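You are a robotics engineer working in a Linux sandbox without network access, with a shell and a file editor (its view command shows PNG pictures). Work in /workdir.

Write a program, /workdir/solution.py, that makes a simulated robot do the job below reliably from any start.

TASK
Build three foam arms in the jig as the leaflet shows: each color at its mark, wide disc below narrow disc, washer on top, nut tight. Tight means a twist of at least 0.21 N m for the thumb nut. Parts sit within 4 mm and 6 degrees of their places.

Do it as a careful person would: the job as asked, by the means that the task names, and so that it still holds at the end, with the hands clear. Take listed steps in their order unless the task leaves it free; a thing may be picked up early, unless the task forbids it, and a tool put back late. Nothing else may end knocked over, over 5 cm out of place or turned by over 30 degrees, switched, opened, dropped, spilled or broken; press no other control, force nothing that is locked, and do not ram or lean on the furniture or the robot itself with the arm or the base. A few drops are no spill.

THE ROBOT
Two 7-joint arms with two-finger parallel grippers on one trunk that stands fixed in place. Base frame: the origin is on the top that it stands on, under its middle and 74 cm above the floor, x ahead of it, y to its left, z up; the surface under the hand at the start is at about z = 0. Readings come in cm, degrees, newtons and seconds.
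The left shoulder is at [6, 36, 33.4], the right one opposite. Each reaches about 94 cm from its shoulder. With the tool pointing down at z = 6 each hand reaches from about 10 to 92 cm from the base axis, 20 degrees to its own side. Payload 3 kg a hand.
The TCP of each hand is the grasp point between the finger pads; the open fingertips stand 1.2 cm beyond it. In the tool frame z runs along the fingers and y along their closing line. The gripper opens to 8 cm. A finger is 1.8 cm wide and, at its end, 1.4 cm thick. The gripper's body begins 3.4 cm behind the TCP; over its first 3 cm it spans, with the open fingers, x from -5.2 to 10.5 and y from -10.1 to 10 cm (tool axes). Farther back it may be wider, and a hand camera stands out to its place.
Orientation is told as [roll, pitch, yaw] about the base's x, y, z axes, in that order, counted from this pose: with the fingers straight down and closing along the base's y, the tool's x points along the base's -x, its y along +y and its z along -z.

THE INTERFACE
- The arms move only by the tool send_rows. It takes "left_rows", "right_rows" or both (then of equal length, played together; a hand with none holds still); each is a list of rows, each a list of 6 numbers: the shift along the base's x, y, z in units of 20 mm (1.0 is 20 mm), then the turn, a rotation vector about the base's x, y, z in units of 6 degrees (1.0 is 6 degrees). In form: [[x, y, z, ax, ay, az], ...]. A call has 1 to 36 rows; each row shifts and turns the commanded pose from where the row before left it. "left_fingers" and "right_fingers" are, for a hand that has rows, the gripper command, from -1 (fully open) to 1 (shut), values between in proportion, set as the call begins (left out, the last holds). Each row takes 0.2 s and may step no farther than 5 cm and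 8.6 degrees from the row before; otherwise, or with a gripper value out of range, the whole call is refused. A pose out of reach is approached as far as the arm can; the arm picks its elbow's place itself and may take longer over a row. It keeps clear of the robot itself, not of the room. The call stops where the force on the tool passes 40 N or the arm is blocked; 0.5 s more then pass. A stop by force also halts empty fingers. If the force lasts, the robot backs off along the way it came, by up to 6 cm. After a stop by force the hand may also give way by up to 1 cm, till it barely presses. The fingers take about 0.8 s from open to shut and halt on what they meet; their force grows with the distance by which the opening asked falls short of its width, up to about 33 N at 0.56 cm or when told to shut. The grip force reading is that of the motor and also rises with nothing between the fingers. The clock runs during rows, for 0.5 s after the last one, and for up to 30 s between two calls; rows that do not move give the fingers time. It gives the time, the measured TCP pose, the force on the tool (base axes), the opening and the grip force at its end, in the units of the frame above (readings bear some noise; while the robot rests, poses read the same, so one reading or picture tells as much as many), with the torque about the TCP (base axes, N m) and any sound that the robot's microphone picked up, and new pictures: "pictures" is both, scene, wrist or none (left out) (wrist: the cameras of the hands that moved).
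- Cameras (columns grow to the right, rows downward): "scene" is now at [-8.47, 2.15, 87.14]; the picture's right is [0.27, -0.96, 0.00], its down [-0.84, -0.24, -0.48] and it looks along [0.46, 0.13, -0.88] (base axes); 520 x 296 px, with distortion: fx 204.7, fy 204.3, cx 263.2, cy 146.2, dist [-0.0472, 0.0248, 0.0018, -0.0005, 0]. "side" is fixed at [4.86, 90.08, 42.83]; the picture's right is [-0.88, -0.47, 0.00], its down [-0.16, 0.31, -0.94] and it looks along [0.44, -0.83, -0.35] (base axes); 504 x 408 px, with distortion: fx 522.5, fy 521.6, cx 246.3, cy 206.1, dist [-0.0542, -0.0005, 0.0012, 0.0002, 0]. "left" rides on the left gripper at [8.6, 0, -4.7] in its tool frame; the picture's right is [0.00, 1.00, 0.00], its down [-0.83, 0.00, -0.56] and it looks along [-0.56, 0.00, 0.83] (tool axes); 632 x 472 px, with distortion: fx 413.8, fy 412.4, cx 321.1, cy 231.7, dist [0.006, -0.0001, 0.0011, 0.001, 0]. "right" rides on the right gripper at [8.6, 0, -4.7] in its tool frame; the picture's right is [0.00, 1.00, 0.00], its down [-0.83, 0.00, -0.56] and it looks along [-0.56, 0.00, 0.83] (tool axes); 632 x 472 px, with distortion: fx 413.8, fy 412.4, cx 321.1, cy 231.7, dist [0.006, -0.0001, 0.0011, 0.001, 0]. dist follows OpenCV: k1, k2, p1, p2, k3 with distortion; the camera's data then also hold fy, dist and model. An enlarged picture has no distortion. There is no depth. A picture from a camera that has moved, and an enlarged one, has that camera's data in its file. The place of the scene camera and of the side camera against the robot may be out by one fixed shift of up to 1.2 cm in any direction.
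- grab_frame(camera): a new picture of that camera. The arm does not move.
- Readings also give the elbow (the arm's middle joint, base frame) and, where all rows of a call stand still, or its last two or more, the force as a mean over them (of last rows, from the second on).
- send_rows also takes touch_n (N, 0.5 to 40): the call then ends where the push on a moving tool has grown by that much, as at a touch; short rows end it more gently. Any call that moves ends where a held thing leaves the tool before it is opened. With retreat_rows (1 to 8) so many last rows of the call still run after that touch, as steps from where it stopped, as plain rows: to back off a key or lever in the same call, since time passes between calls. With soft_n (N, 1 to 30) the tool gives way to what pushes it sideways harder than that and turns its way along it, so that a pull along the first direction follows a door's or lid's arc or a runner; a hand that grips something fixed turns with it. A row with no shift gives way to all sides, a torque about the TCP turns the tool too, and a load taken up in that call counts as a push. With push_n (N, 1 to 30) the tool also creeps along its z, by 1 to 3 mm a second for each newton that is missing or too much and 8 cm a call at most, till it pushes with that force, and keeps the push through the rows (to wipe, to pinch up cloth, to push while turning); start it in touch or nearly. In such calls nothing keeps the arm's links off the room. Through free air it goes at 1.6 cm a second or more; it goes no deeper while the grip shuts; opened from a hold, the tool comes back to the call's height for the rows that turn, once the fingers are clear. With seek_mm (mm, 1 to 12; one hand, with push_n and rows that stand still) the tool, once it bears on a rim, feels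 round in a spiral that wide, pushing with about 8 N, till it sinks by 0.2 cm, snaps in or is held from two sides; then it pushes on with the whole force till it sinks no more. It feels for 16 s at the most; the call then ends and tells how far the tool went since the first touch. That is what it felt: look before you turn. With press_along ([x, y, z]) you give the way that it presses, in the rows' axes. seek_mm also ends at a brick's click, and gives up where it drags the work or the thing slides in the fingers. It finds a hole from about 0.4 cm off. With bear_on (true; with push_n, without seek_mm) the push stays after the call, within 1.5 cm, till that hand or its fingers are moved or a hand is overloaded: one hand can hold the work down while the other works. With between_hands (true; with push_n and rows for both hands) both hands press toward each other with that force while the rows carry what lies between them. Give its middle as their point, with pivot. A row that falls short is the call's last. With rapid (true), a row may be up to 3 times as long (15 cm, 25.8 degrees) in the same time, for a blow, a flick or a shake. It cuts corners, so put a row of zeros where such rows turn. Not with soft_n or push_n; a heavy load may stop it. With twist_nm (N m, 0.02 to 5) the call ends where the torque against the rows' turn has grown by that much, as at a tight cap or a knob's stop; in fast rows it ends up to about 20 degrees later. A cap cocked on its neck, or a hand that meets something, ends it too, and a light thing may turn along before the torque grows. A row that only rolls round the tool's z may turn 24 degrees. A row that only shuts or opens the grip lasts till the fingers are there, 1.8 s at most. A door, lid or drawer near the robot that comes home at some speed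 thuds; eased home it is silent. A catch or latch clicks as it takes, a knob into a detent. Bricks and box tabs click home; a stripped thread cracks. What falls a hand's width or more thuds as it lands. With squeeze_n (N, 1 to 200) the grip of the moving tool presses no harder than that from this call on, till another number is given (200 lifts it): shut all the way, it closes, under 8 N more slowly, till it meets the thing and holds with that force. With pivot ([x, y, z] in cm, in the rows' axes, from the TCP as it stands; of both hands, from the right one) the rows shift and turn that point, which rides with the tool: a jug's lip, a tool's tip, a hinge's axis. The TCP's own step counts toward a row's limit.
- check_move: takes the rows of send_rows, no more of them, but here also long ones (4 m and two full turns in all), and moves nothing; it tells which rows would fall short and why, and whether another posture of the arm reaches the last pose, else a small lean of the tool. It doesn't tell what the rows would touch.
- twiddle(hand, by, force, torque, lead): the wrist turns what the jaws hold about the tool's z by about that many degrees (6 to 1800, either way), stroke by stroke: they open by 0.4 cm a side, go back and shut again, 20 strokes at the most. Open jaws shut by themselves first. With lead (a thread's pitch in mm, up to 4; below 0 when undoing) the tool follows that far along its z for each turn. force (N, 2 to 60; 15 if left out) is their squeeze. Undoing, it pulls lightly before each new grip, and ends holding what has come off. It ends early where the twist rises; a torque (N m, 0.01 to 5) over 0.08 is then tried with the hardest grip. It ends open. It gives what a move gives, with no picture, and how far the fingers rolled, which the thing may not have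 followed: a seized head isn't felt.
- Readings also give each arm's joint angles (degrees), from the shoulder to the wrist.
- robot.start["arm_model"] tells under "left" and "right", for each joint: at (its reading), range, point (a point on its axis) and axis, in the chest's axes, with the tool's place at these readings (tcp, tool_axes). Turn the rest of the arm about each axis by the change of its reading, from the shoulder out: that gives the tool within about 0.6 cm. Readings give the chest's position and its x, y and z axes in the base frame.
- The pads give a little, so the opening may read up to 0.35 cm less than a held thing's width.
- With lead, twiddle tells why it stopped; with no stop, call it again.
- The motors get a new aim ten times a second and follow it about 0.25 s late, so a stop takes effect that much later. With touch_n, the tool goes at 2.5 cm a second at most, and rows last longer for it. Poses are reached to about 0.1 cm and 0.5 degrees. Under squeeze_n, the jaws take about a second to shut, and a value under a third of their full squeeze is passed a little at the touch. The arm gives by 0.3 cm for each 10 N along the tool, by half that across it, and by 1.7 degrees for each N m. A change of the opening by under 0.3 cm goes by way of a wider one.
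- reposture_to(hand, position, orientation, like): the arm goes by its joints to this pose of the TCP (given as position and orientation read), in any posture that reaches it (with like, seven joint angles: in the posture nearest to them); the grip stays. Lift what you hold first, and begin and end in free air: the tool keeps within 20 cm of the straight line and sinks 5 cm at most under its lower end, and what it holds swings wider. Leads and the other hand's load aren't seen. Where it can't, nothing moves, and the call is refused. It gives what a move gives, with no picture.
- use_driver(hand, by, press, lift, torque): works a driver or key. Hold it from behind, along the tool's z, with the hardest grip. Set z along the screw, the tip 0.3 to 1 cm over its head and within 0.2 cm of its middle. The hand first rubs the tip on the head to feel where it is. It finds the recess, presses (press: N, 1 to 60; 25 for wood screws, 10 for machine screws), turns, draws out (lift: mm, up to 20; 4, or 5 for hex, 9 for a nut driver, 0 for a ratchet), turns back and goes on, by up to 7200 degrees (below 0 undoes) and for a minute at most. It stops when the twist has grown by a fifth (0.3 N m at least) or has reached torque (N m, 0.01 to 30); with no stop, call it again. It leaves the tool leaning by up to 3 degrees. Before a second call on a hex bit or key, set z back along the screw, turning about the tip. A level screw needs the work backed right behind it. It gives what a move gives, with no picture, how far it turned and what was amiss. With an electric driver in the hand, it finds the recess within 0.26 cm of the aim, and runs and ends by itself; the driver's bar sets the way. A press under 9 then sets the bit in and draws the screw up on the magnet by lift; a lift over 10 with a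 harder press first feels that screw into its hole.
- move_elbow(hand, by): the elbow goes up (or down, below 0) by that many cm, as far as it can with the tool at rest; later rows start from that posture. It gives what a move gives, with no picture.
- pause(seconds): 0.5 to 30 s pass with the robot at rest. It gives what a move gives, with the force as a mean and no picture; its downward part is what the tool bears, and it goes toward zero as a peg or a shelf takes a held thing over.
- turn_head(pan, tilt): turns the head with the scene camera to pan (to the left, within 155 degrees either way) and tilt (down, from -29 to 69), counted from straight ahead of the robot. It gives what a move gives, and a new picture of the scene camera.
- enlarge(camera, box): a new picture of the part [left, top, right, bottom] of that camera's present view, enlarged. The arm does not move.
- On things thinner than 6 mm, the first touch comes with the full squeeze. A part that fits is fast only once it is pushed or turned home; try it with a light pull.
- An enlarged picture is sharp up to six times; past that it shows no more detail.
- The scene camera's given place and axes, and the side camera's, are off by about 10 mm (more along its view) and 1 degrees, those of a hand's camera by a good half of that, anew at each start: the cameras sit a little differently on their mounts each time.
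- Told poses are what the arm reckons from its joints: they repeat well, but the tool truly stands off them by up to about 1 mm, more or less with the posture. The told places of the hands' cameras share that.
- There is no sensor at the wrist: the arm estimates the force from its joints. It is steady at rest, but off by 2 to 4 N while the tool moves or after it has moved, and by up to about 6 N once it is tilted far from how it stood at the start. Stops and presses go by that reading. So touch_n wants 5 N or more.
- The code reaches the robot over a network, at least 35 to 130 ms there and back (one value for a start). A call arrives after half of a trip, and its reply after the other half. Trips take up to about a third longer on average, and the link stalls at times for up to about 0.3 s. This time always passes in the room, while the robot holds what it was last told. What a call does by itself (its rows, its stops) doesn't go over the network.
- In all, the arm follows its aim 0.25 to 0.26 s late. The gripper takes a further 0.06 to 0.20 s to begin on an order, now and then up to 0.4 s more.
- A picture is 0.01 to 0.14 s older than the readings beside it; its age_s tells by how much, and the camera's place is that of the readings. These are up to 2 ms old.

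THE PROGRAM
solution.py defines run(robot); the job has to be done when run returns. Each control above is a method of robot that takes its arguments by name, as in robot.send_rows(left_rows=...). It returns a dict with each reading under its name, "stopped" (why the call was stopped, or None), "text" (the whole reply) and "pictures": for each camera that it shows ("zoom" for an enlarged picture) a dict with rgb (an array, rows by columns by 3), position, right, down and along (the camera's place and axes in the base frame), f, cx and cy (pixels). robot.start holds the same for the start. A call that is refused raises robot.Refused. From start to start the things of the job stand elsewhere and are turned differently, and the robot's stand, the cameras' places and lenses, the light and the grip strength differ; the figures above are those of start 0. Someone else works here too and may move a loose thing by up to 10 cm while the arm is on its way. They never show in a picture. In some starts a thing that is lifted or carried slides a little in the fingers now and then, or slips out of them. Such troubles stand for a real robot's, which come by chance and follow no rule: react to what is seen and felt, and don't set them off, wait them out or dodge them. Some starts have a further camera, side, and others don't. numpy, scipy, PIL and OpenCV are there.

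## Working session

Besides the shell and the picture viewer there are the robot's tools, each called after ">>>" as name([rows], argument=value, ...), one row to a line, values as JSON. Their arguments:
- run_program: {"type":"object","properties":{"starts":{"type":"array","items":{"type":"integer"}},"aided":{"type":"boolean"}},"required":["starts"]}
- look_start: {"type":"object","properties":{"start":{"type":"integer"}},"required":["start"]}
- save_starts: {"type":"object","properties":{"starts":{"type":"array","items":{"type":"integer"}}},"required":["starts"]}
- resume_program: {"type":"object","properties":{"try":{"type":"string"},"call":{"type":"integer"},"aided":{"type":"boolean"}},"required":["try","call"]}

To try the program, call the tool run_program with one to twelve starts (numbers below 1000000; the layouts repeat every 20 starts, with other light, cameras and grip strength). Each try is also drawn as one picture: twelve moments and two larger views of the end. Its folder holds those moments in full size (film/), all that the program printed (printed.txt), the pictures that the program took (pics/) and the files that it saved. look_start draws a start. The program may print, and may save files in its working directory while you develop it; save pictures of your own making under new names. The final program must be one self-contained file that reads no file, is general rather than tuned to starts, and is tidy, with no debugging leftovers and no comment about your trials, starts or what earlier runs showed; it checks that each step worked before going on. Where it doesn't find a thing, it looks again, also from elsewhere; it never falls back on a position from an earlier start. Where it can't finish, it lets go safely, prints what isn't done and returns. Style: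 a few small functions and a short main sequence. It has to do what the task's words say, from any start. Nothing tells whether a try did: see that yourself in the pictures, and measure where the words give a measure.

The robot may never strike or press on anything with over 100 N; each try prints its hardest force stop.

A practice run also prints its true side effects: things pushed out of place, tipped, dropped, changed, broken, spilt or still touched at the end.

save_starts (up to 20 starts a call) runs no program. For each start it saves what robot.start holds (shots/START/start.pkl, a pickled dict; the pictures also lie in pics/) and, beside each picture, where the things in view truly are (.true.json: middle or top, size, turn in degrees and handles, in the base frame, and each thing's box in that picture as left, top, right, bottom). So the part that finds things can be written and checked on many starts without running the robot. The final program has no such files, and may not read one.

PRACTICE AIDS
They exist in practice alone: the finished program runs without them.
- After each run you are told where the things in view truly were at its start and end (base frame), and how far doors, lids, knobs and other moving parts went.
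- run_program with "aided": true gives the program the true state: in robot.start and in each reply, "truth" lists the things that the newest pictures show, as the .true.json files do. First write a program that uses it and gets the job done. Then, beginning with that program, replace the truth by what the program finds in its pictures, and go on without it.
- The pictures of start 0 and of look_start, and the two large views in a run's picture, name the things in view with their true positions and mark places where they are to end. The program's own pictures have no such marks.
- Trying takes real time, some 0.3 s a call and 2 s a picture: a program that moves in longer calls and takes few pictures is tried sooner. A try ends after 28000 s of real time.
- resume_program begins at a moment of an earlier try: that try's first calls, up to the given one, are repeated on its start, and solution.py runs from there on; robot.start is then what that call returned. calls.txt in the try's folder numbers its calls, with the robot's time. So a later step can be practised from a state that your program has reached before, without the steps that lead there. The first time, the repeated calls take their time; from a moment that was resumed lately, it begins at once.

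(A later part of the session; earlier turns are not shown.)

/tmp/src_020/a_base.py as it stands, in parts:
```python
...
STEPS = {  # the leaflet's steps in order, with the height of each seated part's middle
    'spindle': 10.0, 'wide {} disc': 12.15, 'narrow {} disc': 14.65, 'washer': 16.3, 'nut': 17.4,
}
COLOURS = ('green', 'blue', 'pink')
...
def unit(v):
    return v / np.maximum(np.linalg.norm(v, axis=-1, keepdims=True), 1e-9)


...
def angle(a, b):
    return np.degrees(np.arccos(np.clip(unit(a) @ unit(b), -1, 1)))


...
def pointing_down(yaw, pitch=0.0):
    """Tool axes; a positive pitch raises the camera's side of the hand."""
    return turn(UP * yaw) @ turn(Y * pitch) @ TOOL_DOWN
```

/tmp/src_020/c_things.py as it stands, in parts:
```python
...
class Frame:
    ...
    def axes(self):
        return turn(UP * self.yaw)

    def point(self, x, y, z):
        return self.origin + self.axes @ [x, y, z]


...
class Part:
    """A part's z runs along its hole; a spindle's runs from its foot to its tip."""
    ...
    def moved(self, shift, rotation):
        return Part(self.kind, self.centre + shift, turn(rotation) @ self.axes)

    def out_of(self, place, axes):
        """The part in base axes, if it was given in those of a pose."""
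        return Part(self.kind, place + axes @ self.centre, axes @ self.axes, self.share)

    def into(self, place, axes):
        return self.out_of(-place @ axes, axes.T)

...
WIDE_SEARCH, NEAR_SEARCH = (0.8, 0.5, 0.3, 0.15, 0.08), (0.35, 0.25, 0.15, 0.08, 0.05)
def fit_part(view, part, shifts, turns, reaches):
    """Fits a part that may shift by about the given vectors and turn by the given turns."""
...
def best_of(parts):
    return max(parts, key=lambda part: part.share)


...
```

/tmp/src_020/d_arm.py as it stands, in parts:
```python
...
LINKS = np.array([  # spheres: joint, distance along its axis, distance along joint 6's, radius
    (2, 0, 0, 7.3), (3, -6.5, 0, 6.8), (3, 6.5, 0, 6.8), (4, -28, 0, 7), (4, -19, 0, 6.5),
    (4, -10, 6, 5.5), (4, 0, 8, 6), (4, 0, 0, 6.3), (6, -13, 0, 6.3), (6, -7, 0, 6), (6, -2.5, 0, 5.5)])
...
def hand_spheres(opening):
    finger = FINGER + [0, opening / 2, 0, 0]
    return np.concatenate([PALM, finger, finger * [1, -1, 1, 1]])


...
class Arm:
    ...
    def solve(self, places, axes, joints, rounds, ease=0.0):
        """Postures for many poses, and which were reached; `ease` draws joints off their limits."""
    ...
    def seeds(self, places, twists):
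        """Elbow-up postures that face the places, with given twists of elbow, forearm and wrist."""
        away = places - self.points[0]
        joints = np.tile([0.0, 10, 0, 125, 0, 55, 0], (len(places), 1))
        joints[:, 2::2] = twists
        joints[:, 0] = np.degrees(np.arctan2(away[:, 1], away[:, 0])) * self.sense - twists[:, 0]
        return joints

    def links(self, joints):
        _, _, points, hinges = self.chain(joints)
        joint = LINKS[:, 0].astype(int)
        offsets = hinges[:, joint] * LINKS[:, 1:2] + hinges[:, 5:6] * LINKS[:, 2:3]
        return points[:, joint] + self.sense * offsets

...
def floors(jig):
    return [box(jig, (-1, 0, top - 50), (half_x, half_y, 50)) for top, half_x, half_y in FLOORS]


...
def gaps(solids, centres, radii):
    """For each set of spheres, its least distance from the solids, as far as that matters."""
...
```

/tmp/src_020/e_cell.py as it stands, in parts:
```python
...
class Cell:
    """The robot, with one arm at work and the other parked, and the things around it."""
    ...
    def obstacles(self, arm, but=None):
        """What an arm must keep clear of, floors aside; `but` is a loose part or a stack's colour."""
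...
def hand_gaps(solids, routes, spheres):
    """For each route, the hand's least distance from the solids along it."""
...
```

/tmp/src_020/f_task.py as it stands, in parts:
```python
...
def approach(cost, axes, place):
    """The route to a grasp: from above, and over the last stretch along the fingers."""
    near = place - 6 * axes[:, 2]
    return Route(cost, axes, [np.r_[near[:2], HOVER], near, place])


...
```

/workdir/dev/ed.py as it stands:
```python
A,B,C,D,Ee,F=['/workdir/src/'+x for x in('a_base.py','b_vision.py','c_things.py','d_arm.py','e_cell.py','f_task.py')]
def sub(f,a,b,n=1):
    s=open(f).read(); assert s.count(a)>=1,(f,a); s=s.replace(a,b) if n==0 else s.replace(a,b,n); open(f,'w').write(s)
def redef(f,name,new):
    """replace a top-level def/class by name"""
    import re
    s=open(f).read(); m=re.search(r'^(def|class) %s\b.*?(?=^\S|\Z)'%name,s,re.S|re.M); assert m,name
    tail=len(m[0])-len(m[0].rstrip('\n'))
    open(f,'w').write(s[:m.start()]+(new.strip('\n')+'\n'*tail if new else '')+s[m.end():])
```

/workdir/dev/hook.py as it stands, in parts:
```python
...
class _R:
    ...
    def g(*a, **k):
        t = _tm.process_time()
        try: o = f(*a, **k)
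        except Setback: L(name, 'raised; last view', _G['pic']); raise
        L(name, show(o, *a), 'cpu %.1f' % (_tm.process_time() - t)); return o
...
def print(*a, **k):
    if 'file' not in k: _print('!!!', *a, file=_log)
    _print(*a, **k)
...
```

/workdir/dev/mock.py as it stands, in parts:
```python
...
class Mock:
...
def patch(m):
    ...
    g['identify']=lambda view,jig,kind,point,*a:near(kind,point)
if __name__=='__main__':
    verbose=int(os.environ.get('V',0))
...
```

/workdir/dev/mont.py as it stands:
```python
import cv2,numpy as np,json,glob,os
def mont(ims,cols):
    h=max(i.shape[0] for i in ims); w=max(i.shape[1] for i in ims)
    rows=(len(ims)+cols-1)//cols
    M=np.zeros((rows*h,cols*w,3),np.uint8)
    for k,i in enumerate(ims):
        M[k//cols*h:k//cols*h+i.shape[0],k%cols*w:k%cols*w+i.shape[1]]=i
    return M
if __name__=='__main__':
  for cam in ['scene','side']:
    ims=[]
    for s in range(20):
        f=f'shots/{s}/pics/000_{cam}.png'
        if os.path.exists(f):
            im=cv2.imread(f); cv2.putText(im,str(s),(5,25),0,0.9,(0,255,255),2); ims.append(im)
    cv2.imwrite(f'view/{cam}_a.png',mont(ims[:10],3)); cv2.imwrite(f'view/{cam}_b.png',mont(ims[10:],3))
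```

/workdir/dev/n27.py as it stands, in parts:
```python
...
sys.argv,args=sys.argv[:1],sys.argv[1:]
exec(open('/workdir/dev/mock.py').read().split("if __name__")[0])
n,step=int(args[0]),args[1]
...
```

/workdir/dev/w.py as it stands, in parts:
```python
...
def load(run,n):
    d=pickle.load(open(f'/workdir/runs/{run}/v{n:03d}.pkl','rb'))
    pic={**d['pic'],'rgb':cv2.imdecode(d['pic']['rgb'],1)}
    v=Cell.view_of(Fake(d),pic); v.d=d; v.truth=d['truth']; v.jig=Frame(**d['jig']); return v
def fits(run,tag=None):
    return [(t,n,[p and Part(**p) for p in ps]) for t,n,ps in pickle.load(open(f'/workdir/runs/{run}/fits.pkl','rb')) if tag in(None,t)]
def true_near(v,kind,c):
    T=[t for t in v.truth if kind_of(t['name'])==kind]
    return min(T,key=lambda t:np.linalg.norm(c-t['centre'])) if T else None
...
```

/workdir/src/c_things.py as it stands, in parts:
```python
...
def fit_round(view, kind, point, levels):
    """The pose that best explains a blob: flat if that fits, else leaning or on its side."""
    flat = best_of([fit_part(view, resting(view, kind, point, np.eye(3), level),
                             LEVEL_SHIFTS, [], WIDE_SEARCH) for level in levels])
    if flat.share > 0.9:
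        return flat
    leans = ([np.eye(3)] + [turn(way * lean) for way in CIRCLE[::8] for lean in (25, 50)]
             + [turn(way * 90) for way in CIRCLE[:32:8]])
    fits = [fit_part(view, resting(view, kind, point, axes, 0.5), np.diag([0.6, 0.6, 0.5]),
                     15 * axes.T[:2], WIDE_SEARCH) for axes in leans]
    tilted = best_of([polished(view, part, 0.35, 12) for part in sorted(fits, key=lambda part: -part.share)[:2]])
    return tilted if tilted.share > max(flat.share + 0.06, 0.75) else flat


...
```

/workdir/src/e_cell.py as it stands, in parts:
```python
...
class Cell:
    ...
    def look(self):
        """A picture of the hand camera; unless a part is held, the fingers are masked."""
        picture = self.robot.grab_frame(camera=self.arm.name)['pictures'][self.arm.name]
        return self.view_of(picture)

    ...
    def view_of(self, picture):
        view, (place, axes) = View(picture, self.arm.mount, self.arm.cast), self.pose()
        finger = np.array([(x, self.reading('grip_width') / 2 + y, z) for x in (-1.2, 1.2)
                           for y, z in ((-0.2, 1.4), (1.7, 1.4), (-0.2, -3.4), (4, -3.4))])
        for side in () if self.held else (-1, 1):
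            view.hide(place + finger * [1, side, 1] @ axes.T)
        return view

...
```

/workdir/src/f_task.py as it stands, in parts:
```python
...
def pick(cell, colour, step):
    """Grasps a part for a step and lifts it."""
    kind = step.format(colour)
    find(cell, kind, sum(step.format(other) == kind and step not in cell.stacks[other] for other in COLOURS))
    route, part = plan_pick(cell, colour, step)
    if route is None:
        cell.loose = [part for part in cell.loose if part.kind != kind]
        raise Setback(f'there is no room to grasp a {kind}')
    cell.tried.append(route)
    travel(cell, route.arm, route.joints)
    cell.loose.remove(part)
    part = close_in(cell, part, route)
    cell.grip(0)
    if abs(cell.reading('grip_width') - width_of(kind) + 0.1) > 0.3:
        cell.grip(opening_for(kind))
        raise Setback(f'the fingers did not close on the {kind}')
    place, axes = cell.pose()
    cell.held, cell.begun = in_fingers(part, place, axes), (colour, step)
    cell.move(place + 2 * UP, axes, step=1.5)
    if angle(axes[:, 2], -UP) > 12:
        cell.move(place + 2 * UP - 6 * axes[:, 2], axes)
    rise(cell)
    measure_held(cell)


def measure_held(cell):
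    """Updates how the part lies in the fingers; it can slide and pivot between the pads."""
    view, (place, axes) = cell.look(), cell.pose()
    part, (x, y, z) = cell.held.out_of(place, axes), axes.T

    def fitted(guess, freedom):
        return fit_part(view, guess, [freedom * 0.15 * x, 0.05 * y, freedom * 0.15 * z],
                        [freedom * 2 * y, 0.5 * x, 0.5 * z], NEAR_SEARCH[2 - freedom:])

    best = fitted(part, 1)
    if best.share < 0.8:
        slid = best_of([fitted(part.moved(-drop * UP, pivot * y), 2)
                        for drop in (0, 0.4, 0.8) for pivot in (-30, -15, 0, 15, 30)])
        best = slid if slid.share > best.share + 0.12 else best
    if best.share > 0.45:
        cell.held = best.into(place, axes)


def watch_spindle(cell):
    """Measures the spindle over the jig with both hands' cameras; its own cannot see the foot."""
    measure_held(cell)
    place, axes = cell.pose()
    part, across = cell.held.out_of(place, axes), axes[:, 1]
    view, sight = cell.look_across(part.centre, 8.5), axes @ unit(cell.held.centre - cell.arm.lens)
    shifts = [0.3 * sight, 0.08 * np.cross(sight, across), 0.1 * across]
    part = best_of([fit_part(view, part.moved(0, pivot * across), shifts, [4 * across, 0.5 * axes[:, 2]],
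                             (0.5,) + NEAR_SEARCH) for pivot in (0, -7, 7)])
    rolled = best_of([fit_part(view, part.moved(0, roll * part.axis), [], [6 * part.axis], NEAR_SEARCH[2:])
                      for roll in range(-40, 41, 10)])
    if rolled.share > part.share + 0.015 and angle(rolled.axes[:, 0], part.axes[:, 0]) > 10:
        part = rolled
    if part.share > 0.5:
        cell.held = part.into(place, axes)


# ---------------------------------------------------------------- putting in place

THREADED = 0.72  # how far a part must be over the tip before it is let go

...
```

View /workdir/m.png

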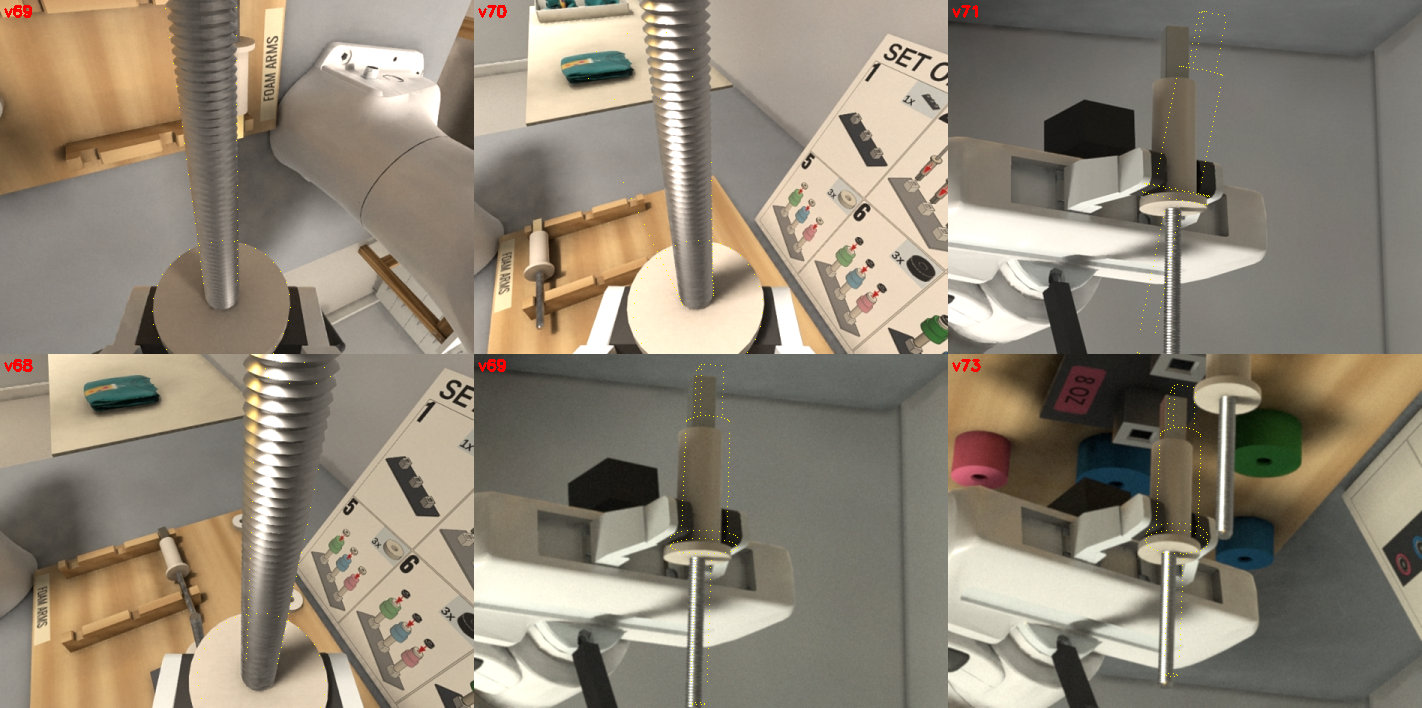

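```bash
cd /workdir/dev && cat > n32.py <<'E'
from w import *
rng=np.random.default_rng(0)
def own(view,part,axes):
    x,y,z=axes.T
    def fitted(guess, freedom):
        return fit_part(view, guess, [freedom * 0.15 * x, 0.1 * y, freedom * 0.15 * z],
                        [freedom * 2 * y, 0.5 * x, 0.5 * z], NEAR_SEARCH[2 - freedom:])
    best=fitted(part,1)
    return best if best.share>0.6 else part
def watch(view,part,place,axes,lens):
    x,y,z=axes.T; sight=unit(part.centre-lens)
    shifts = [0.3 * sight, 0.08 * np.cross(sight, y), 0.1 * y]
    best = best_of([fit_part(view, part.moved(0, pivot * y), shifts, [4 * y, 0.5 * z], (0.5,) + NEAR_SEARCH) for pivot in (0, -7, 7)])
    first=best
    if best.share<0.72:
        slid=best_of([fit_part(view, part.moved(a*x+b*z, pivot * y), [.4*x,.4*z,.1*y], [6 * y, 0.5 * z], WIDE_SEARCH) for pivot in (0,-12,12,-24,24) for a in (0,-1,1,-2,2) for b in (-.4,.4)])
        if slid.share>best.share+.1: best=slid
    return first,best
R=[]
for run in sys.argv[1:]:
    run=run.split('/')[-1]; good=None
    for t,n,ps in fits(run):
        if t!='watch': continue
        v1,v2=load(run,n-1),load(run,n); v2.hidden[:]=0; place,axes=v1.d['pose']; part=Part(**v1.d['held']).out_of(place,axes)
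        t0=time.time(); p=own(v1,part,axes); first,best=watch(v2,p,place,axes,v1.eye); dt=time.time()-t0
        T=true_near(v1,'spindle',best.centre) if v1.truth else None
        if best is not first or best.share<.7: print('WIDE',run,n,'%.2f %.2f'%(first.share,best.share),best.into(place,axes).centre,best.into(place,axes).axis,(best.centre-T['centre'])@axes if T else '','%.1fs'%dt,flush=True)
        if best.share<.75 or n%3: continue
        d=np.array([rng.uniform(-1.5,1.5),0,rng.uniform(-.5,.5)]); pv=rng.choice([0,rng.uniform(-25,25)])
        p=own(v1,best.moved(axes@d,pv*axes[:,1]),axes); f2,b2=watch(v2,p,place,axes,v1.eye); e=(b2.centre-best.centre)@axes
        R.append([np.linalg.norm(e),angle(b2.axis,best.axis)])
        if R[-1][0]>.2 or R[-1][1]>2: print('   miss',run,n,d,'%.0f'%pv,'%.2f %.2f'%(f2.share,b2.share),e,'%.1f'%R[-1][1],flush=True)
print(len(R),np.percentile(R,[50,90,97],axis=0).T.ravel())
E
(OMP_NUM_THREADS=1 python3 -u n32.py ../runs/019_start2* ../runs/019_start3[679]  > /tmp/a.txt 2>&1 &  OMP_NUM_THREADS=1 python3 -u n32.py ../runs/020_start* > /tmp/b.txt 2>&1; wait); cat /tmp/a.txt /tmp/b.txt | cut -c1-150
```

```text
   miss 019_start21 78 [0.94 0.   0.41] 0 0.37 0.81 [ 0.13 -0.07  0.17] 0.2
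   miss 019_start21 84 [0.69 0.   0.04] 0 0.56 0.84 [-0.08  0.12 -0.16] 0.3
   miss 019_start22 66 [-1.49  0.    0.36] -23 0.23 0.81 [ 0.16 -0.06  0.19] 0.3
   miss 019_start22 141 [-0.6   0.   -0.08] -24 0.27 0.79 [0.22 0.07 0.32] 0.3
   miss 019_start23 54 [-1.13  0.    0.17] 0 0.60 0.92 [ 0.17 -0.09  0.22] 0.3
   miss 019_start23 66 [-0.35  0.    0.5 ] 24 0.31 0.82 [ 0.3  -0.14  0.4 ] 0.4
   miss 019_start23 72 [0.56 0.   0.15] 9 0.66 0.95 [ 0.17 -0.12  0.28] 0.3
   miss 019_start24 60 [-1.09  0.    0.22] 0 0.45 0.80 [ 0.3  -0.11  0.36] 0.3
   miss 019_start26 72 [-0.15  0.    0.3 ] -13 0.54 0.90 [ 0.23 -0.12  0.33] 0.4
   miss 019_start29 63 [-0.29  0.   -0.3 ] 0 0.87 0.87 [-0.23  0.12 -0.27] 0.4
WIDE 019_start29 81 0.61 0.85 [ 0.59 -0.01  0.81] [ 0.99  0.   -0.13] [ 0.05 -0.04 -0.18] 1.3s
WIDE 019_start29 83 0.67 0.90 [ 0.66 -0.09  0.98] [ 0.99  0.   -0.13] [ 0.06 -0.13 -0.  ] 1.2s
   miss 019_start36 75 [1.49 0.   0.45] -2 0.39 0.79 [ 0.3  -0.14  0.38] 0.4
   miss 019_start39 69 [ 1.37  0.   -0.35] 24 0.41 0.64 [-0.43  0.01  0.04] 0.4
29 [0.15 0.44 0.5  0.2  0.36 0.38]
WIDE 020_start40 79 0.64 0.90 [0.51 0.02 0.58] [ 1.   0.  -0.1]  1.3s
   miss 020_start42 63 [-1.49  0.    0.36] -23 0.23 0.91 [ 0.28 -0.12  0.35] 0.4
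WIDE 020_start42 73 0.24 0.66 [ 0.74 -0.05  0.29] [ 1.   -0.   -0.09]  1.3s
WIDE 020_start42 75 0.21 0.81 [ 0.74 -0.06  0.34] [ 1.   -0.   -0.08]  1.3s
   miss 020_start42 141 [-0.6   0.   -0.08] -24 0.29 0.89 [0.22 0.08 0.35] 0.4
   miss 020_start44 69 [-0.35  0.    0.5 ] 24 0.25 0.58 [-0.4   0.01  0.07] 0.1
WIDE 020_start44 71 0.33 0.59 [ 0.29 -0.    0.08] [ 0.99 -0.01 -0.16]  1.2s
WIDE 020_start44 73 0.31 0.83 [0.63 0.   0.05] [ 0.99 -0.01 -0.17]  1.2s
WIDE 020_start44 75 0.36 0.69 [0.6  0.02 0.09] [ 0.99 -0.01 -0.15]  1.2s
   miss 020_start44 81 [0.56 0.   0.15] 9 0.64 0.90 [ 0.18 -0.1   0.31] 0.3
WIDE 020_start47 62 0.55 0.81 [ 0.54 -0.05  0.65] [ 0.99 -0.   -0.16]  1.4s
   miss 020_start47 66 [-0.82  0.    0.12] -21 0.20 0.82 [ 0.23 -0.13  0.28] 0.4
   miss 020_start47 78 [1.   0.   0.29] -13 0.36 0.80 [ 0.26 -0.13  0.33] 0.4
   miss 020_start48 63 [-0.15  0.    0.3 ] -13 0.48 0.80 [ 0.24 -0.12  0.27] 0.3
   miss 020_start48 69 [-0.29  0.   -0.3 ] 0 0.85 0.85 [-0.14  0.08 -0.29] 0.6
   miss 020_start50 66 [ 1.33  0.   -0.13] 0 0.50 0.92 [ 0.18 -0.07  0.23] 0.2
   miss 020_start50 84 [0.39 0.   0.43] 0 0.91 0.91 [ 0.22 -0.11  0.51] 0.7
   miss 020_start52 72 [1.49 0.   0.45] -2 0.36 0.89 [ 0.27 -0.14  0.41] 0.4
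   miss 020_start54 69 [ 1.37  0.   -0.35] 24 0.29 0.93 [ 0.22 -0.08  0.31] 0.4
WIDE 020_start57 66 0.69 0.69 [ 0.68 -0.12  0.46] [ 0.99  0.01 -0.16]  1.2s
WIDE 020_start57 84 0.60 0.83 [0.62 0.04 0.02] [ 0.98  0.   -0.18]  1.3s
   miss 020_start59 63 [ 0.12  0.   -0.06] 22 0.34 0.82 [ 0.17 -0.08  0.16] 0.1
   miss 020_start59 81 [ 1.29  0.   -0.43] 17 0.43 0.89 [ 0.17 -0.04  0.18] 0.2
   miss 020_start59 87 [-1.3   0.   -0.16] -3 0.55 0.92 [ 0.13 -0.04  0.15] 0.2
37 [0.15 0.43 0.51 0.16 0.42 0.57]
```

```bash
cd /workdir && cat > /tmp/e1.py <<'E'
import sys; sys.path.insert(0,'/workdir/dev')
from ed import *
sub(Ee,'''        """A picture of the hand camera; unless a part is held, the fingers are masked."""''',
       '''        """A picture of the hand camera, with the fingers masked unless they hold a spindle."""''')
sub(Ee,'''        for side in () if self.held else (-1, 1):''','''        for side in () if self.held and self.held.kind == 'spindle' else (-1, 1):''')
sub(C,'''    if flat.share > 0.9:
        return flat''','''    if flat.share > (0.9 if len(levels) > 1 else 0.78):  # away from an edge, parts seldom lean
        return flat''')
redef(F,'measure_held','''
def measure_held(cell):
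    """Updates how the part lies in the fingers; it can slide and pivot between the pads."""
    view, (place, axes) = cell.look(), cell.pose()
    part, (x, y, z) = cell.held.out_of(place, axes), axes.T

    def fitted(guess, freedom):
        return fit_part(view, guess, [freedom * 0.15 * x, 0.1 * y, freedom * 0.15 * z],
                        [freedom * 2 * y, 0.5 * x, 0.5 * z], NEAR_SEARCH[2 - freedom:])

    best = fitted(part, 1)
    if best.share < 0.8 and part.kind != 'spindle':
        slides = itertools.product((0, -0.6, 0.6, -1.2, 1.2), (0, 0.5), range(-30, 31, 15))
        slid = best_of([fitted(part.moved(a * x + b * z, pivot * y), 2) for a, b, pivot in slides])
        best = slid if slid.share > max(best.share + 0.12, 0.7) else best
    if best.share > 0.55:
        cell.held = best.into(place, axes)


def sight_spindle(cell, view):
    """The held spindle by the hand's own camera; how far off it is, and its lean, by the other view."""
    measure_held(cell)
    place, axes = cell.pose()
    part, (_, y, z) = cell.held.out_of(place, axes), axes.T
    sight = axes @ unit(cell.held.centre - cell.arm.lens)
    shifts = [0.3 * sight, 0.08 * np.cross(sight, y), 0.1 * y]
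    return best_of([fit_part(view, part.moved(0, pivot * y), shifts, [4 * y, 0.5 * z], (0.5,) + NEAR_SEARCH)
                    for pivot in (0, -7, 7)])
''')
redef(F,'watch_spindle','''
def watch_spindle(cell):
    """Measures the spindle over the jig with both hands' cameras; its own cannot see the foot."""
    place, axes = cell.pose()
    view, (x, y, z) = cell.look_across(place + axes @ cell.held.centre, 8.5), axes.T
    part = sight_spindle(cell, view)
    if part.share < 0.72:
        slides = itertools.product(range(-2, 3), (-0.4, 0.4), range(-24, 25, 12))
        slid = best_of([fit_part(view, part.moved(a * x + b * z, pivot * y), [0.4 * x, 0.1 * y, 0.4 * z],
                                 [6 * y, 0.5 * z], WIDE_SEARCH) for a, b, pivot in slides])
        if slid.share > max(part.share + 0.1, 0.55):
            cell.held = slid.into(place, axes)
            part = sight_spindle(cell, view)
    rolled = best_of([fit_part(view, part.moved(0, roll * part.axis), [], [6 * part.axis], NEAR_SEARCH[2:])
                      for roll in range(-40, 41, 10)])
    if rolled.share > part.share + 0.015 and angle(rolled.axes[:, 0], part.axes[:, 0]) > 10:
        part = rolled
    if part.share > 0.5:
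        cell.held = part.into(place, axes)
''')
E
python3 /tmp/e1.py; cd dev; cat > n33.py <<'E'
from w import *
rng=np.random.default_rng(0)
class C:
    def __init__(s,v1,v2,held): s.v1,s.v2,s.held=v1,v2,held; s.arm=s; p,a=v1.d['pose']; s.lens=(v1.eye-p)@a
    def pose(s): return s.v1.d['pose']
    def look(s): return s.v1
    def look_across(s,*a): return s.v2
R=[];E=[]
for run in sys.argv[1:]:
    run=run.split('/')[-1]
    for t,n,ps in fits(run):
        if t!='watch': continue
        v1,v2=load(run,n-1),load(run,n); v2.hidden[:]=0; place,axes=v1.d['pose']
        c=C(v1,v2,Part(**v1.d['held'])); watch_spindle(c); best=c.held.out_of(place,axes)
        T=true_near(v1,'spindle',best.centre) if v1.truth else None
        if T: E.append([*((best.centre-T['centre'])@axes),*((ps[0].centre-T['centre'])@axes)])
        if best.share<.7 or np.linalg.norm(best.centre-ps[0].centre)>.2: print('DIFF',run,n,'%.2f %.2f'%(ps[0].share,best.share),c.held.centre,c.held.axis,(best.centre-T['centre'])@axes if T else '',flush=True)
        if best.share<.75 or n%3: continue
        d=np.array([rng.uniform(-1.5,1.5),0,rng.uniform(-.5,.5)]); pv=rng.choice([0,rng.uniform(-25,25)])
        c.held=best.moved(axes@d,pv*axes[:,1]).into(place,axes); watch_spindle(c); b2=c.held.out_of(place,axes); e=(b2.centre-best.centre)@axes
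        R.append([np.linalg.norm(e),angle(b2.axis,best.axis)])
        if R[-1][0]>.25 or R[-1][1]>2: print('   miss',run,n,d,'%.0f'%pv,'%.2f'%(b2.share),e,'%.1f'%R[-1][1],flush=True)
print(len(R),np.percentile(R,[50,90,97],axis=0).T.ravel())
if E: print(np.mean(E,0),np.std(E,0))
E
(OMP_NUM_THREADS=1 python3 -u n33.py ../runs/019_start2* ../runs/019_start3[679]  > /tmp/a.txt 2>&1 &  OMP_NUM_THREADS=1 python3 -u n33.py ../runs/020_start* > /tmp/b.txt 2>&1; wait); cat /tmp/a.txt /tmp/b.txt | cut -c1-150
```

```text
   miss 019_start21 78 [0.94 0.   0.41] 0 0.81 [ 0.38 -0.19  0.48] 0.5
DIFF 019_start21 88 0.49 0.79 [0.68 0.03 0.42] [ 0.99  0.   -0.15] [0.09 0.02 0.06]
   miss 019_start22 66 [-1.49  0.    0.36] -23 0.80 [ 0.21 -0.09  0.24] 0.3
   miss 019_start23 66 [-0.35  0.    0.5 ] 24 0.82 [ 0.3  -0.14  0.4 ] 0.4
   miss 019_start23 72 [0.56 0.   0.15] 9 0.95 [ 0.21 -0.16  0.36] 0.3
   miss 019_start24 60 [-1.09  0.    0.22] 0 0.80 [ 0.19 -0.08  0.23] 0.3
   miss 019_start24 66 [-0.57  0.   -0.01] 0 0.61 [-0.44  0.07 -0.07] 0.6
DIFF 019_start25 72 0.48 0.80 [ 0.74 -0.13  0.51] [ 0.99 -0.   -0.16] [ 0.1  -0.09  0.09]
   miss 019_start29 63 [-0.29  0.   -0.3 ] 0 0.87 [-0.23  0.12 -0.27] 0.4
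DIFF 019_start29 81 0.59 0.86 [0.46 0.18 0.57] [ 0.99  0.01 -0.14] [-0.08  0.14 -0.42]
   miss 019_start29 87 [0.39 0.   0.43] 0 0.87 [ 0.2  -0.23  0.3 ] 0.3
   miss 019_start36 75 [1.49 0.   0.45] -2 0.80 [ 0.38 -0.18  0.49] 0.5
   miss 019_start39 69 [ 1.37  0.   -0.35] 24 0.85 [ 0.1  -0.08  0.22] 0.3
29 [0.1  0.47 0.65 0.16 0.45 0.55]
[ 0.06 -0.06  0.01  0.06 -0.06  0.02] [0.04 0.06 0.1  0.1  0.06 0.11]
   miss 020_start40 69 [0.94 0.   0.41] 0 0.92 [ 0.18 -0.1   0.23] 0.2
DIFF 020_start40 77 0.63 0.81 [ 0.59 -0.02  0.63] [ 0.99 -0.   -0.1 ] 
   miss 020_start42 63 [-1.49  0.    0.36] -23 0.91 [ 0.26 -0.11  0.33] 0.4
DIFF 020_start42 71 0.58 0.82 [ 0.76 -0.08  0.33] [ 1.   -0.   -0.09] 
DIFF 020_start42 73 0.56 0.67 [ 0.77 -0.09  0.32] [ 1.   -0.   -0.08] 
   miss 020_start42 141 [-0.6   0.   -0.08] -24 0.90 [0.17 0.06 0.28] 0.3
DIFF 020_start44 69 0.59 0.81 [ 0.69 -0.06  0.14] [ 0.99 -0.01 -0.16] 
DIFF 020_start44 71 0.57 0.80 [ 0.69 -0.05  0.07] [ 0.99 -0.01 -0.17] 
DIFF 020_start44 73 0.53 0.83 [ 0.7  -0.08  0.13] [ 0.99 -0.01 -0.16] 
DIFF 020_start44 75 0.50 0.53 [0.27 0.07 0.65] [ 0.98 -0.01 -0.18] 
   miss 020_start44 81 [0.56 0.   0.15] 9 0.90 [ 0.2  -0.11  0.35] 0.4
DIFF 020_start47 62 0.71 0.76 [ 0.52 -0.04  0.62] [ 0.99 -0.   -0.16] 
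DIFF 020_start47 68 0.50 0.76 [ 0.66 -0.11  0.94] [ 0.99 -0.01 -0.15] 
   miss 020_start47 78 [1.   0.   0.29] -13 0.82 [ 0.25 -0.12  0.31] 0.4
   miss 020_start48 69 [-0.29  0.   -0.3 ] 0 0.85 [-0.14  0.08 -0.29] 0.6
   miss 020_start50 84 [0.39 0.   0.43] 0 0.91 [ 0.22 -0.11  0.51] 0.7
DIFF 020_start52 64 0.58 0.78 [0.77 0.03 0.4 ] [ 0.99 -0.   -0.15] 
   miss 020_start52 72 [1.49 0.   0.45] -2 0.89 [ 0.16 -0.08  0.23] 0.3
DIFF 020_start52 74 0.56 0.75 [0.6  0.01 0.59] [ 0.99 -0.   -0.11] 
   miss 020_start54 69 [ 1.37  0.   -0.35] 24 0.92 [ 0.24 -0.09  0.33] 0.4
   miss 020_start54 81 [1.17 0.   0.32] 0 0.82 [ 0.15 -0.17  0.2 ] 0.4
DIFF 020_start57 66 0.70 0.69 [ 0.68 -0.12  0.46] [ 0.99  0.01 -0.16] 
   miss 020_start59 63 [ 0.12  0.   -0.06] 22 0.82 [ 0.18 -0.09  0.18] 0.2
DIFF 020_start59 69 0.87 0.88 [0.57 0.02 0.49] [ 0.98 -0.   -0.2 ] 
   miss 020_start59 69 [0.7  0.   0.11] 0 0.87 [ 0.15 -0.07  0.31] 0.6
   miss 020_start59 81 [ 1.29  0.   -0.43] 17 0.89 [ 0.19 -0.05  0.21] 0.2
   miss 020_start59 87 [-1.3   0.   -0.16] -3 0.91 [ 0.2  -0.07  0.23] 0.2
37 [0.12 0.42 0.43 0.2  0.41 0.6 ]
```

```bash
cd /workdir && cat > /tmp/e2.py <<'E'
import sys; sys.path.insert(0,'/workdir/dev')
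from ed import *
sub(F,'''            cell.held = slid.into(place, axes)
            part = sight_spindle(cell, view)
''','''            depth = 0.5 * unit(slid.centre - view.eye)
            cell.held = fit_part(cell.look(), slid, depth, [], WIDE_SEARCH).into(place, axes)
            part = sight_spindle(cell, view)
''')
E
python3 /tmp/e2.py; cd dev; (OMP_NUM_THREADS=1 python3 -u n33.py ../runs/019_start2* ../runs/019_start3[679]  > /tmp/a.txt 2>&1 &  OMP_NUM_THREADS=1 python3 -u n33.py ../runs/020_start* > /tmp/b.txt 2>&1; wait); cat /tmp/a.txt /tmp/b.txt | cut -c1-150
```

```text
   miss 019_start21 66 [ 0.41  0.   -0.23] 0 0.89 [-0.18  0.09 -0.21] 0.5
DIFF 019_start21 88 0.49 0.79 [0.68 0.03 0.42] [ 0.99  0.   -0.15] [0.09 0.02 0.06]
   miss 019_start24 66 [-0.57  0.   -0.01] 0 0.61 [-0.44  0.07 -0.07] 0.6
   miss 019_start25 60 [ 0.28  0.   -0.16] 0 0.88 [-0.16  0.09 -0.18] 0.3
DIFF 019_start25 72 0.48 0.80 [ 0.74 -0.13  0.51] [ 0.99 -0.   -0.16] [ 0.1  -0.09  0.09]
   miss 019_start25 72 [-0.82  0.    0.12] -21 0.78 [-0.23  0.18 -0.27] 0.4
   miss 019_start25 78 [1.   0.   0.29] -13 0.85 [-0.11  0.18 -0.21] 0.1
   miss 019_start29 63 [-0.29  0.   -0.3 ] 0 0.87 [-0.23  0.12 -0.27] 0.4
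DIFF 019_start29 81 0.59 0.85 [ 0.61 -0.05  0.88] [ 0.99  0.   -0.13] [ 0.08 -0.09 -0.12]
   miss 019_start36 75 [1.49 0.   0.45] -2 0.80 [ 0.42 -0.2   0.54] 0.6
   miss 019_start39 63 [ 1.4   0.   -0.49] 0 0.80 [-0.17  0.09 -0.18] 0.2
   miss 019_start39 69 [ 1.37  0.   -0.35] 24 0.81 [-0.18  0.13 -0.33] 0.7
29 [0.03 0.4  0.5  0.07 0.48 0.64]
[ 0.07 -0.06  0.01  0.06 -0.06  0.02] [0.03 0.06 0.09 0.1  0.06 0.11]
DIFF 020_start40 77 0.63 0.81 [ 0.59 -0.02  0.63] [ 0.99 -0.   -0.1 ] 
DIFF 020_start42 71 0.58 0.82 [ 0.76 -0.08  0.33] [ 1.   -0.   -0.09] 
DIFF 020_start42 73 0.56 0.67 [ 0.77 -0.09  0.32] [ 1.   -0.   -0.08] 
DIFF 020_start44 69 0.59 0.81 [ 0.69 -0.06  0.14] [ 0.99 -0.01 -0.16] 
DIFF 020_start44 71 0.57 0.78 [ 0.76 -0.14  0.19] [ 0.99 -0.01 -0.16] 
DIFF 020_start44 73 0.53 0.84 [ 0.78 -0.16  0.23] [ 0.99 -0.01 -0.16] 
DIFF 020_start44 75 0.50 0.53 [0.27 0.07 0.65] [ 0.98 -0.01 -0.18] 
   miss 020_start45 72 [-1.09  0.    0.22] 0 0.79 [-0.17  0.08 -0.18] 0.3
   miss 020_start45 78 [-0.57  0.   -0.01] 0 0.81 [-0.14  0.07 -0.3 ] 0.7
DIFF 020_start47 62 0.71 0.76 [ 0.51 -0.03  0.6 ] [ 0.99 -0.   -0.16] 
DIFF 020_start47 68 0.50 0.76 [ 0.66 -0.11  0.94] [ 0.99 -0.01 -0.15] 
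   miss 020_start47 84 [-1.32  0.   -0.16] -17 0.84 [-0.1   0.16 -0.19] 0.3
   miss 020_start48 69 [-0.29  0.   -0.3 ] 0 0.85 [-0.14  0.08 -0.29] 0.6
   miss 020_start50 84 [0.39 0.   0.43] 0 0.91 [ 0.22 -0.11  0.51] 0.7
DIFF 020_start52 64 0.58 0.78 [0.77 0.03 0.4 ] [ 0.99 -0.   -0.15] 
DIFF 020_start52 74 0.56 0.75 [0.6  0.01 0.59] [ 0.99 -0.   -0.11] 
DIFF 020_start57 66 0.70 0.69 [ 0.68 -0.12  0.46] [ 0.99  0.01 -0.16] 
DIFF 020_start57 84 0.60 0.85 [ 0.68 -0.05  0.14] [ 0.98 -0.   -0.17] 
DIFF 020_start59 69 0.87 0.88 [0.57 0.02 0.49] [ 0.98 -0.   -0.2 ] 
   miss 020_start59 69 [0.7  0.   0.11] 0 0.87 [ 0.15 -0.07  0.31] 0.6
37 [0.03 0.29 0.35 0.08 0.44 0.65]
```

```bash
cd /workdir && cat > dev/n34.py <<'E'
import sys
sys.argv,args=sys.argv[:1],sys.argv[1:]
exec(open('/workdir/dev/mock.py').read().split("if __name__")[0])
n=int(args[0])
m=Mock(n); patch(m); cell=Cell(m); cell.jig=m.jig; cell.leaflet=m.leaf; cell.marks=dict(green=9.,blue=0.,pink=-9.)
cell.slots=[p for p in m.parts if p.kind=='spindle']
for c in COLOURS: cell.stacks[c]=list(STEPS)[:4]
print(m.jig.origin)
for y in (0,9,-9):
  for lean in (-20,-30):
    axes=pointing_down(0,lean); r=approach(0,axes,m.jig.point(-4.5,y,2.7)-axes@[-.4,0,1.0])
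    for arm in cell.arms:
        tw=np.array(list(itertools.product((0,35,-35,60,-60),(0,60,-60),(-150,-45,60)))); out=[]
        q=arm.seeds(np.tile(r.stops[2],(len(tw),1)),tw); q,_=arm.solve(r.stops[2][None],axes[None],q,35,ease=.3); S=cell.obstacles(arm)+floors(cell.jig)
        for st in r.stops[::-1]:
            q,ok=arm.solve(st[None],axes[None],q,12); g=np.where(ok,gaps(S,arm.links(q),LINKS[:,3]),-9); i=g.argmax(); out.append('%d ok, gap %.1f'%(ok.sum(),g[i]))
        print(y,lean,arm.name,out,q[i].round(),'hand %.1f'%hand_gaps(S,[r],hand_spheres(4.4))[0])
E
cd dev; OMP_NUM_THREADS=1 python3 -u n34.py 0;  OMP_NUM_THREADS=1 python3 -u n34.py 2
```

```text
[36. 10.  0.]
0 -20 right ['20 ok, gap 1.6', '25 ok, gap 5.2', '27 ok, gap 6.0'] [-22.  27.  93. 134. -58.  57. 108.] hand -0.5
0 -20 left ['28 ok, gap 1.6', '30 ok, gap 4.3', '12 ok, gap 2.1'] [ 43. -35.  11. 170. -18.  33.  67.] hand -0.5
0 -30 right ['16 ok, gap -2.2', '17 ok, gap 0.4', '11 ok, gap 2.5'] [154. -10. -81. 137. -55.  49. 111.] hand -0.0
0 -30 left ['26 ok, gap 3.5', '19 ok, gap 0.7', '10 ok, gap 0.6'] [-47.  95. 114. 167. -96. 114. 113.] hand -0.0
9 -20 right ['21 ok, gap 1.3', '25 ok, gap 2.1', '30 ok, gap 5.2'] [ 33.  15.  40. 119. -39.  50.  97.] hand -0.8
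9 -20 left ['17 ok, gap 1.4', '8 ok, gap 4.9', '0 ok, gap -9.0'] [  79.  -67.  -47.  172.  -64.   64. -207.] hand -0.8
9 -30 right ['16 ok, gap -2.4', '20 ok, gap -1.1', '25 ok, gap 1.6'] [ 59.  12.  16. 121. -45.  49. 105.] hand -0.0
9 -30 left ['16 ok, gap 3.2', '15 ok, gap 2.9', '2 ok, gap 3.5'] [ 31. -24.  32. 159. 151. -30. -93.] hand -0.0
-9 -20 right ['19 ok, gap 1.9', '21 ok, gap 5.3', '17 ok, gap 4.6'] [ 80. -15. -19. 152. -37.  39.  90.] hand -0.2
-9 -20 left ['19 ok, gap 1.9', '21 ok, gap 5.3', '15 ok, gap 8.5'] [-35.  77. 108. 149. -86.  96. 115.] hand -0.2
-9 -30 right ['20 ok, gap -2.5', '19 ok, gap -2.1', '4 ok, gap 4.2'] [ 62. -16.   4. 154. -46.  38. 102.] hand -0.0
-9 -30 left ['20 ok, gap -1.9', '20 ok, gap -1.4', '3 ok, gap 4.3'] [ 45. -20.  19. 158. -39.  33.  95.] hand -0.0
[31.  0.  0.]
0 -20 right ['19 ok, gap 1.2', '21 ok, gap 4.6', '8 ok, gap 4.6'] [110. -26. -42. 155. -50.  50. 105.] hand -0.5
0 -20 left ['19 ok, gap 1.2', '21 ok, gap 4.6', '8 ok, gap 4.6'] [110. -26. -42. 155. -50.  50. 105.] hand -0.5
0 -30 right ['20 ok, gap -5.3', '19 ok, gap -0.8', '5 ok, gap -0.1'] [ 71. -20.   2. 158. -44.  42. 106.] hand -0.0
0 -30 left ['20 ok, gap -5.3', '19 ok, gap -0.8', '5 ok, gap -0.1'] [ 71. -20.   2. 158. -44.  42. 106.] hand -0.0
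9 -20 right ['22 ok, gap 1.3', '25 ok, gap 3.0', '20 ok, gap 1.1'] [148. -18. -74. 139. -49.  52. 108.] hand -0.8
9 -20 left ['28 ok, gap 1.3', '17 ok, gap 1.0', '9 ok, gap 1.2'] [ 54. -39.  11. 172. -18.  38.  76.] hand -0.8
9 -30 right ['17 ok, gap -4.5', '17 ok, gap -2.9', '9 ok, gap -1.1'] [148. -14. -70. 140. -57.  54. 117.] hand -0.0
9 -30 left ['28 ok, gap 3.2', '10 ok, gap -2.8', '1 ok, gap -3.0'] [ 19. -71.  71. 172.  51.  48.  36.] hand -0.0
-9 -20 right ['28 ok, gap 1.9', '17 ok, gap 1.0', '9 ok, gap 1.2'] [ 54. -39.  11. 172. -18.  38.  76.] hand -0.2
-9 -20 left ['22 ok, gap 1.9', '25 ok, gap 3.0', '20 ok, gap 1.1'] [148. -18. -74. 139. -49.  52. 108.] hand -0.2
-9 -30 right ['28 ok, gap 3.8', '10 ok, gap -2.8', '1 ok, gap -3.0'] [ 19. -71.  71. 172.  51.  48.  36.] hand -0.0
-9 -30 left ['17 ok, gap -4.5', '17 ok, gap -2.9', '9 ok, gap -1.1'] [148. -15. -70. 140. -57.  54. 117.] hand -0.0
```

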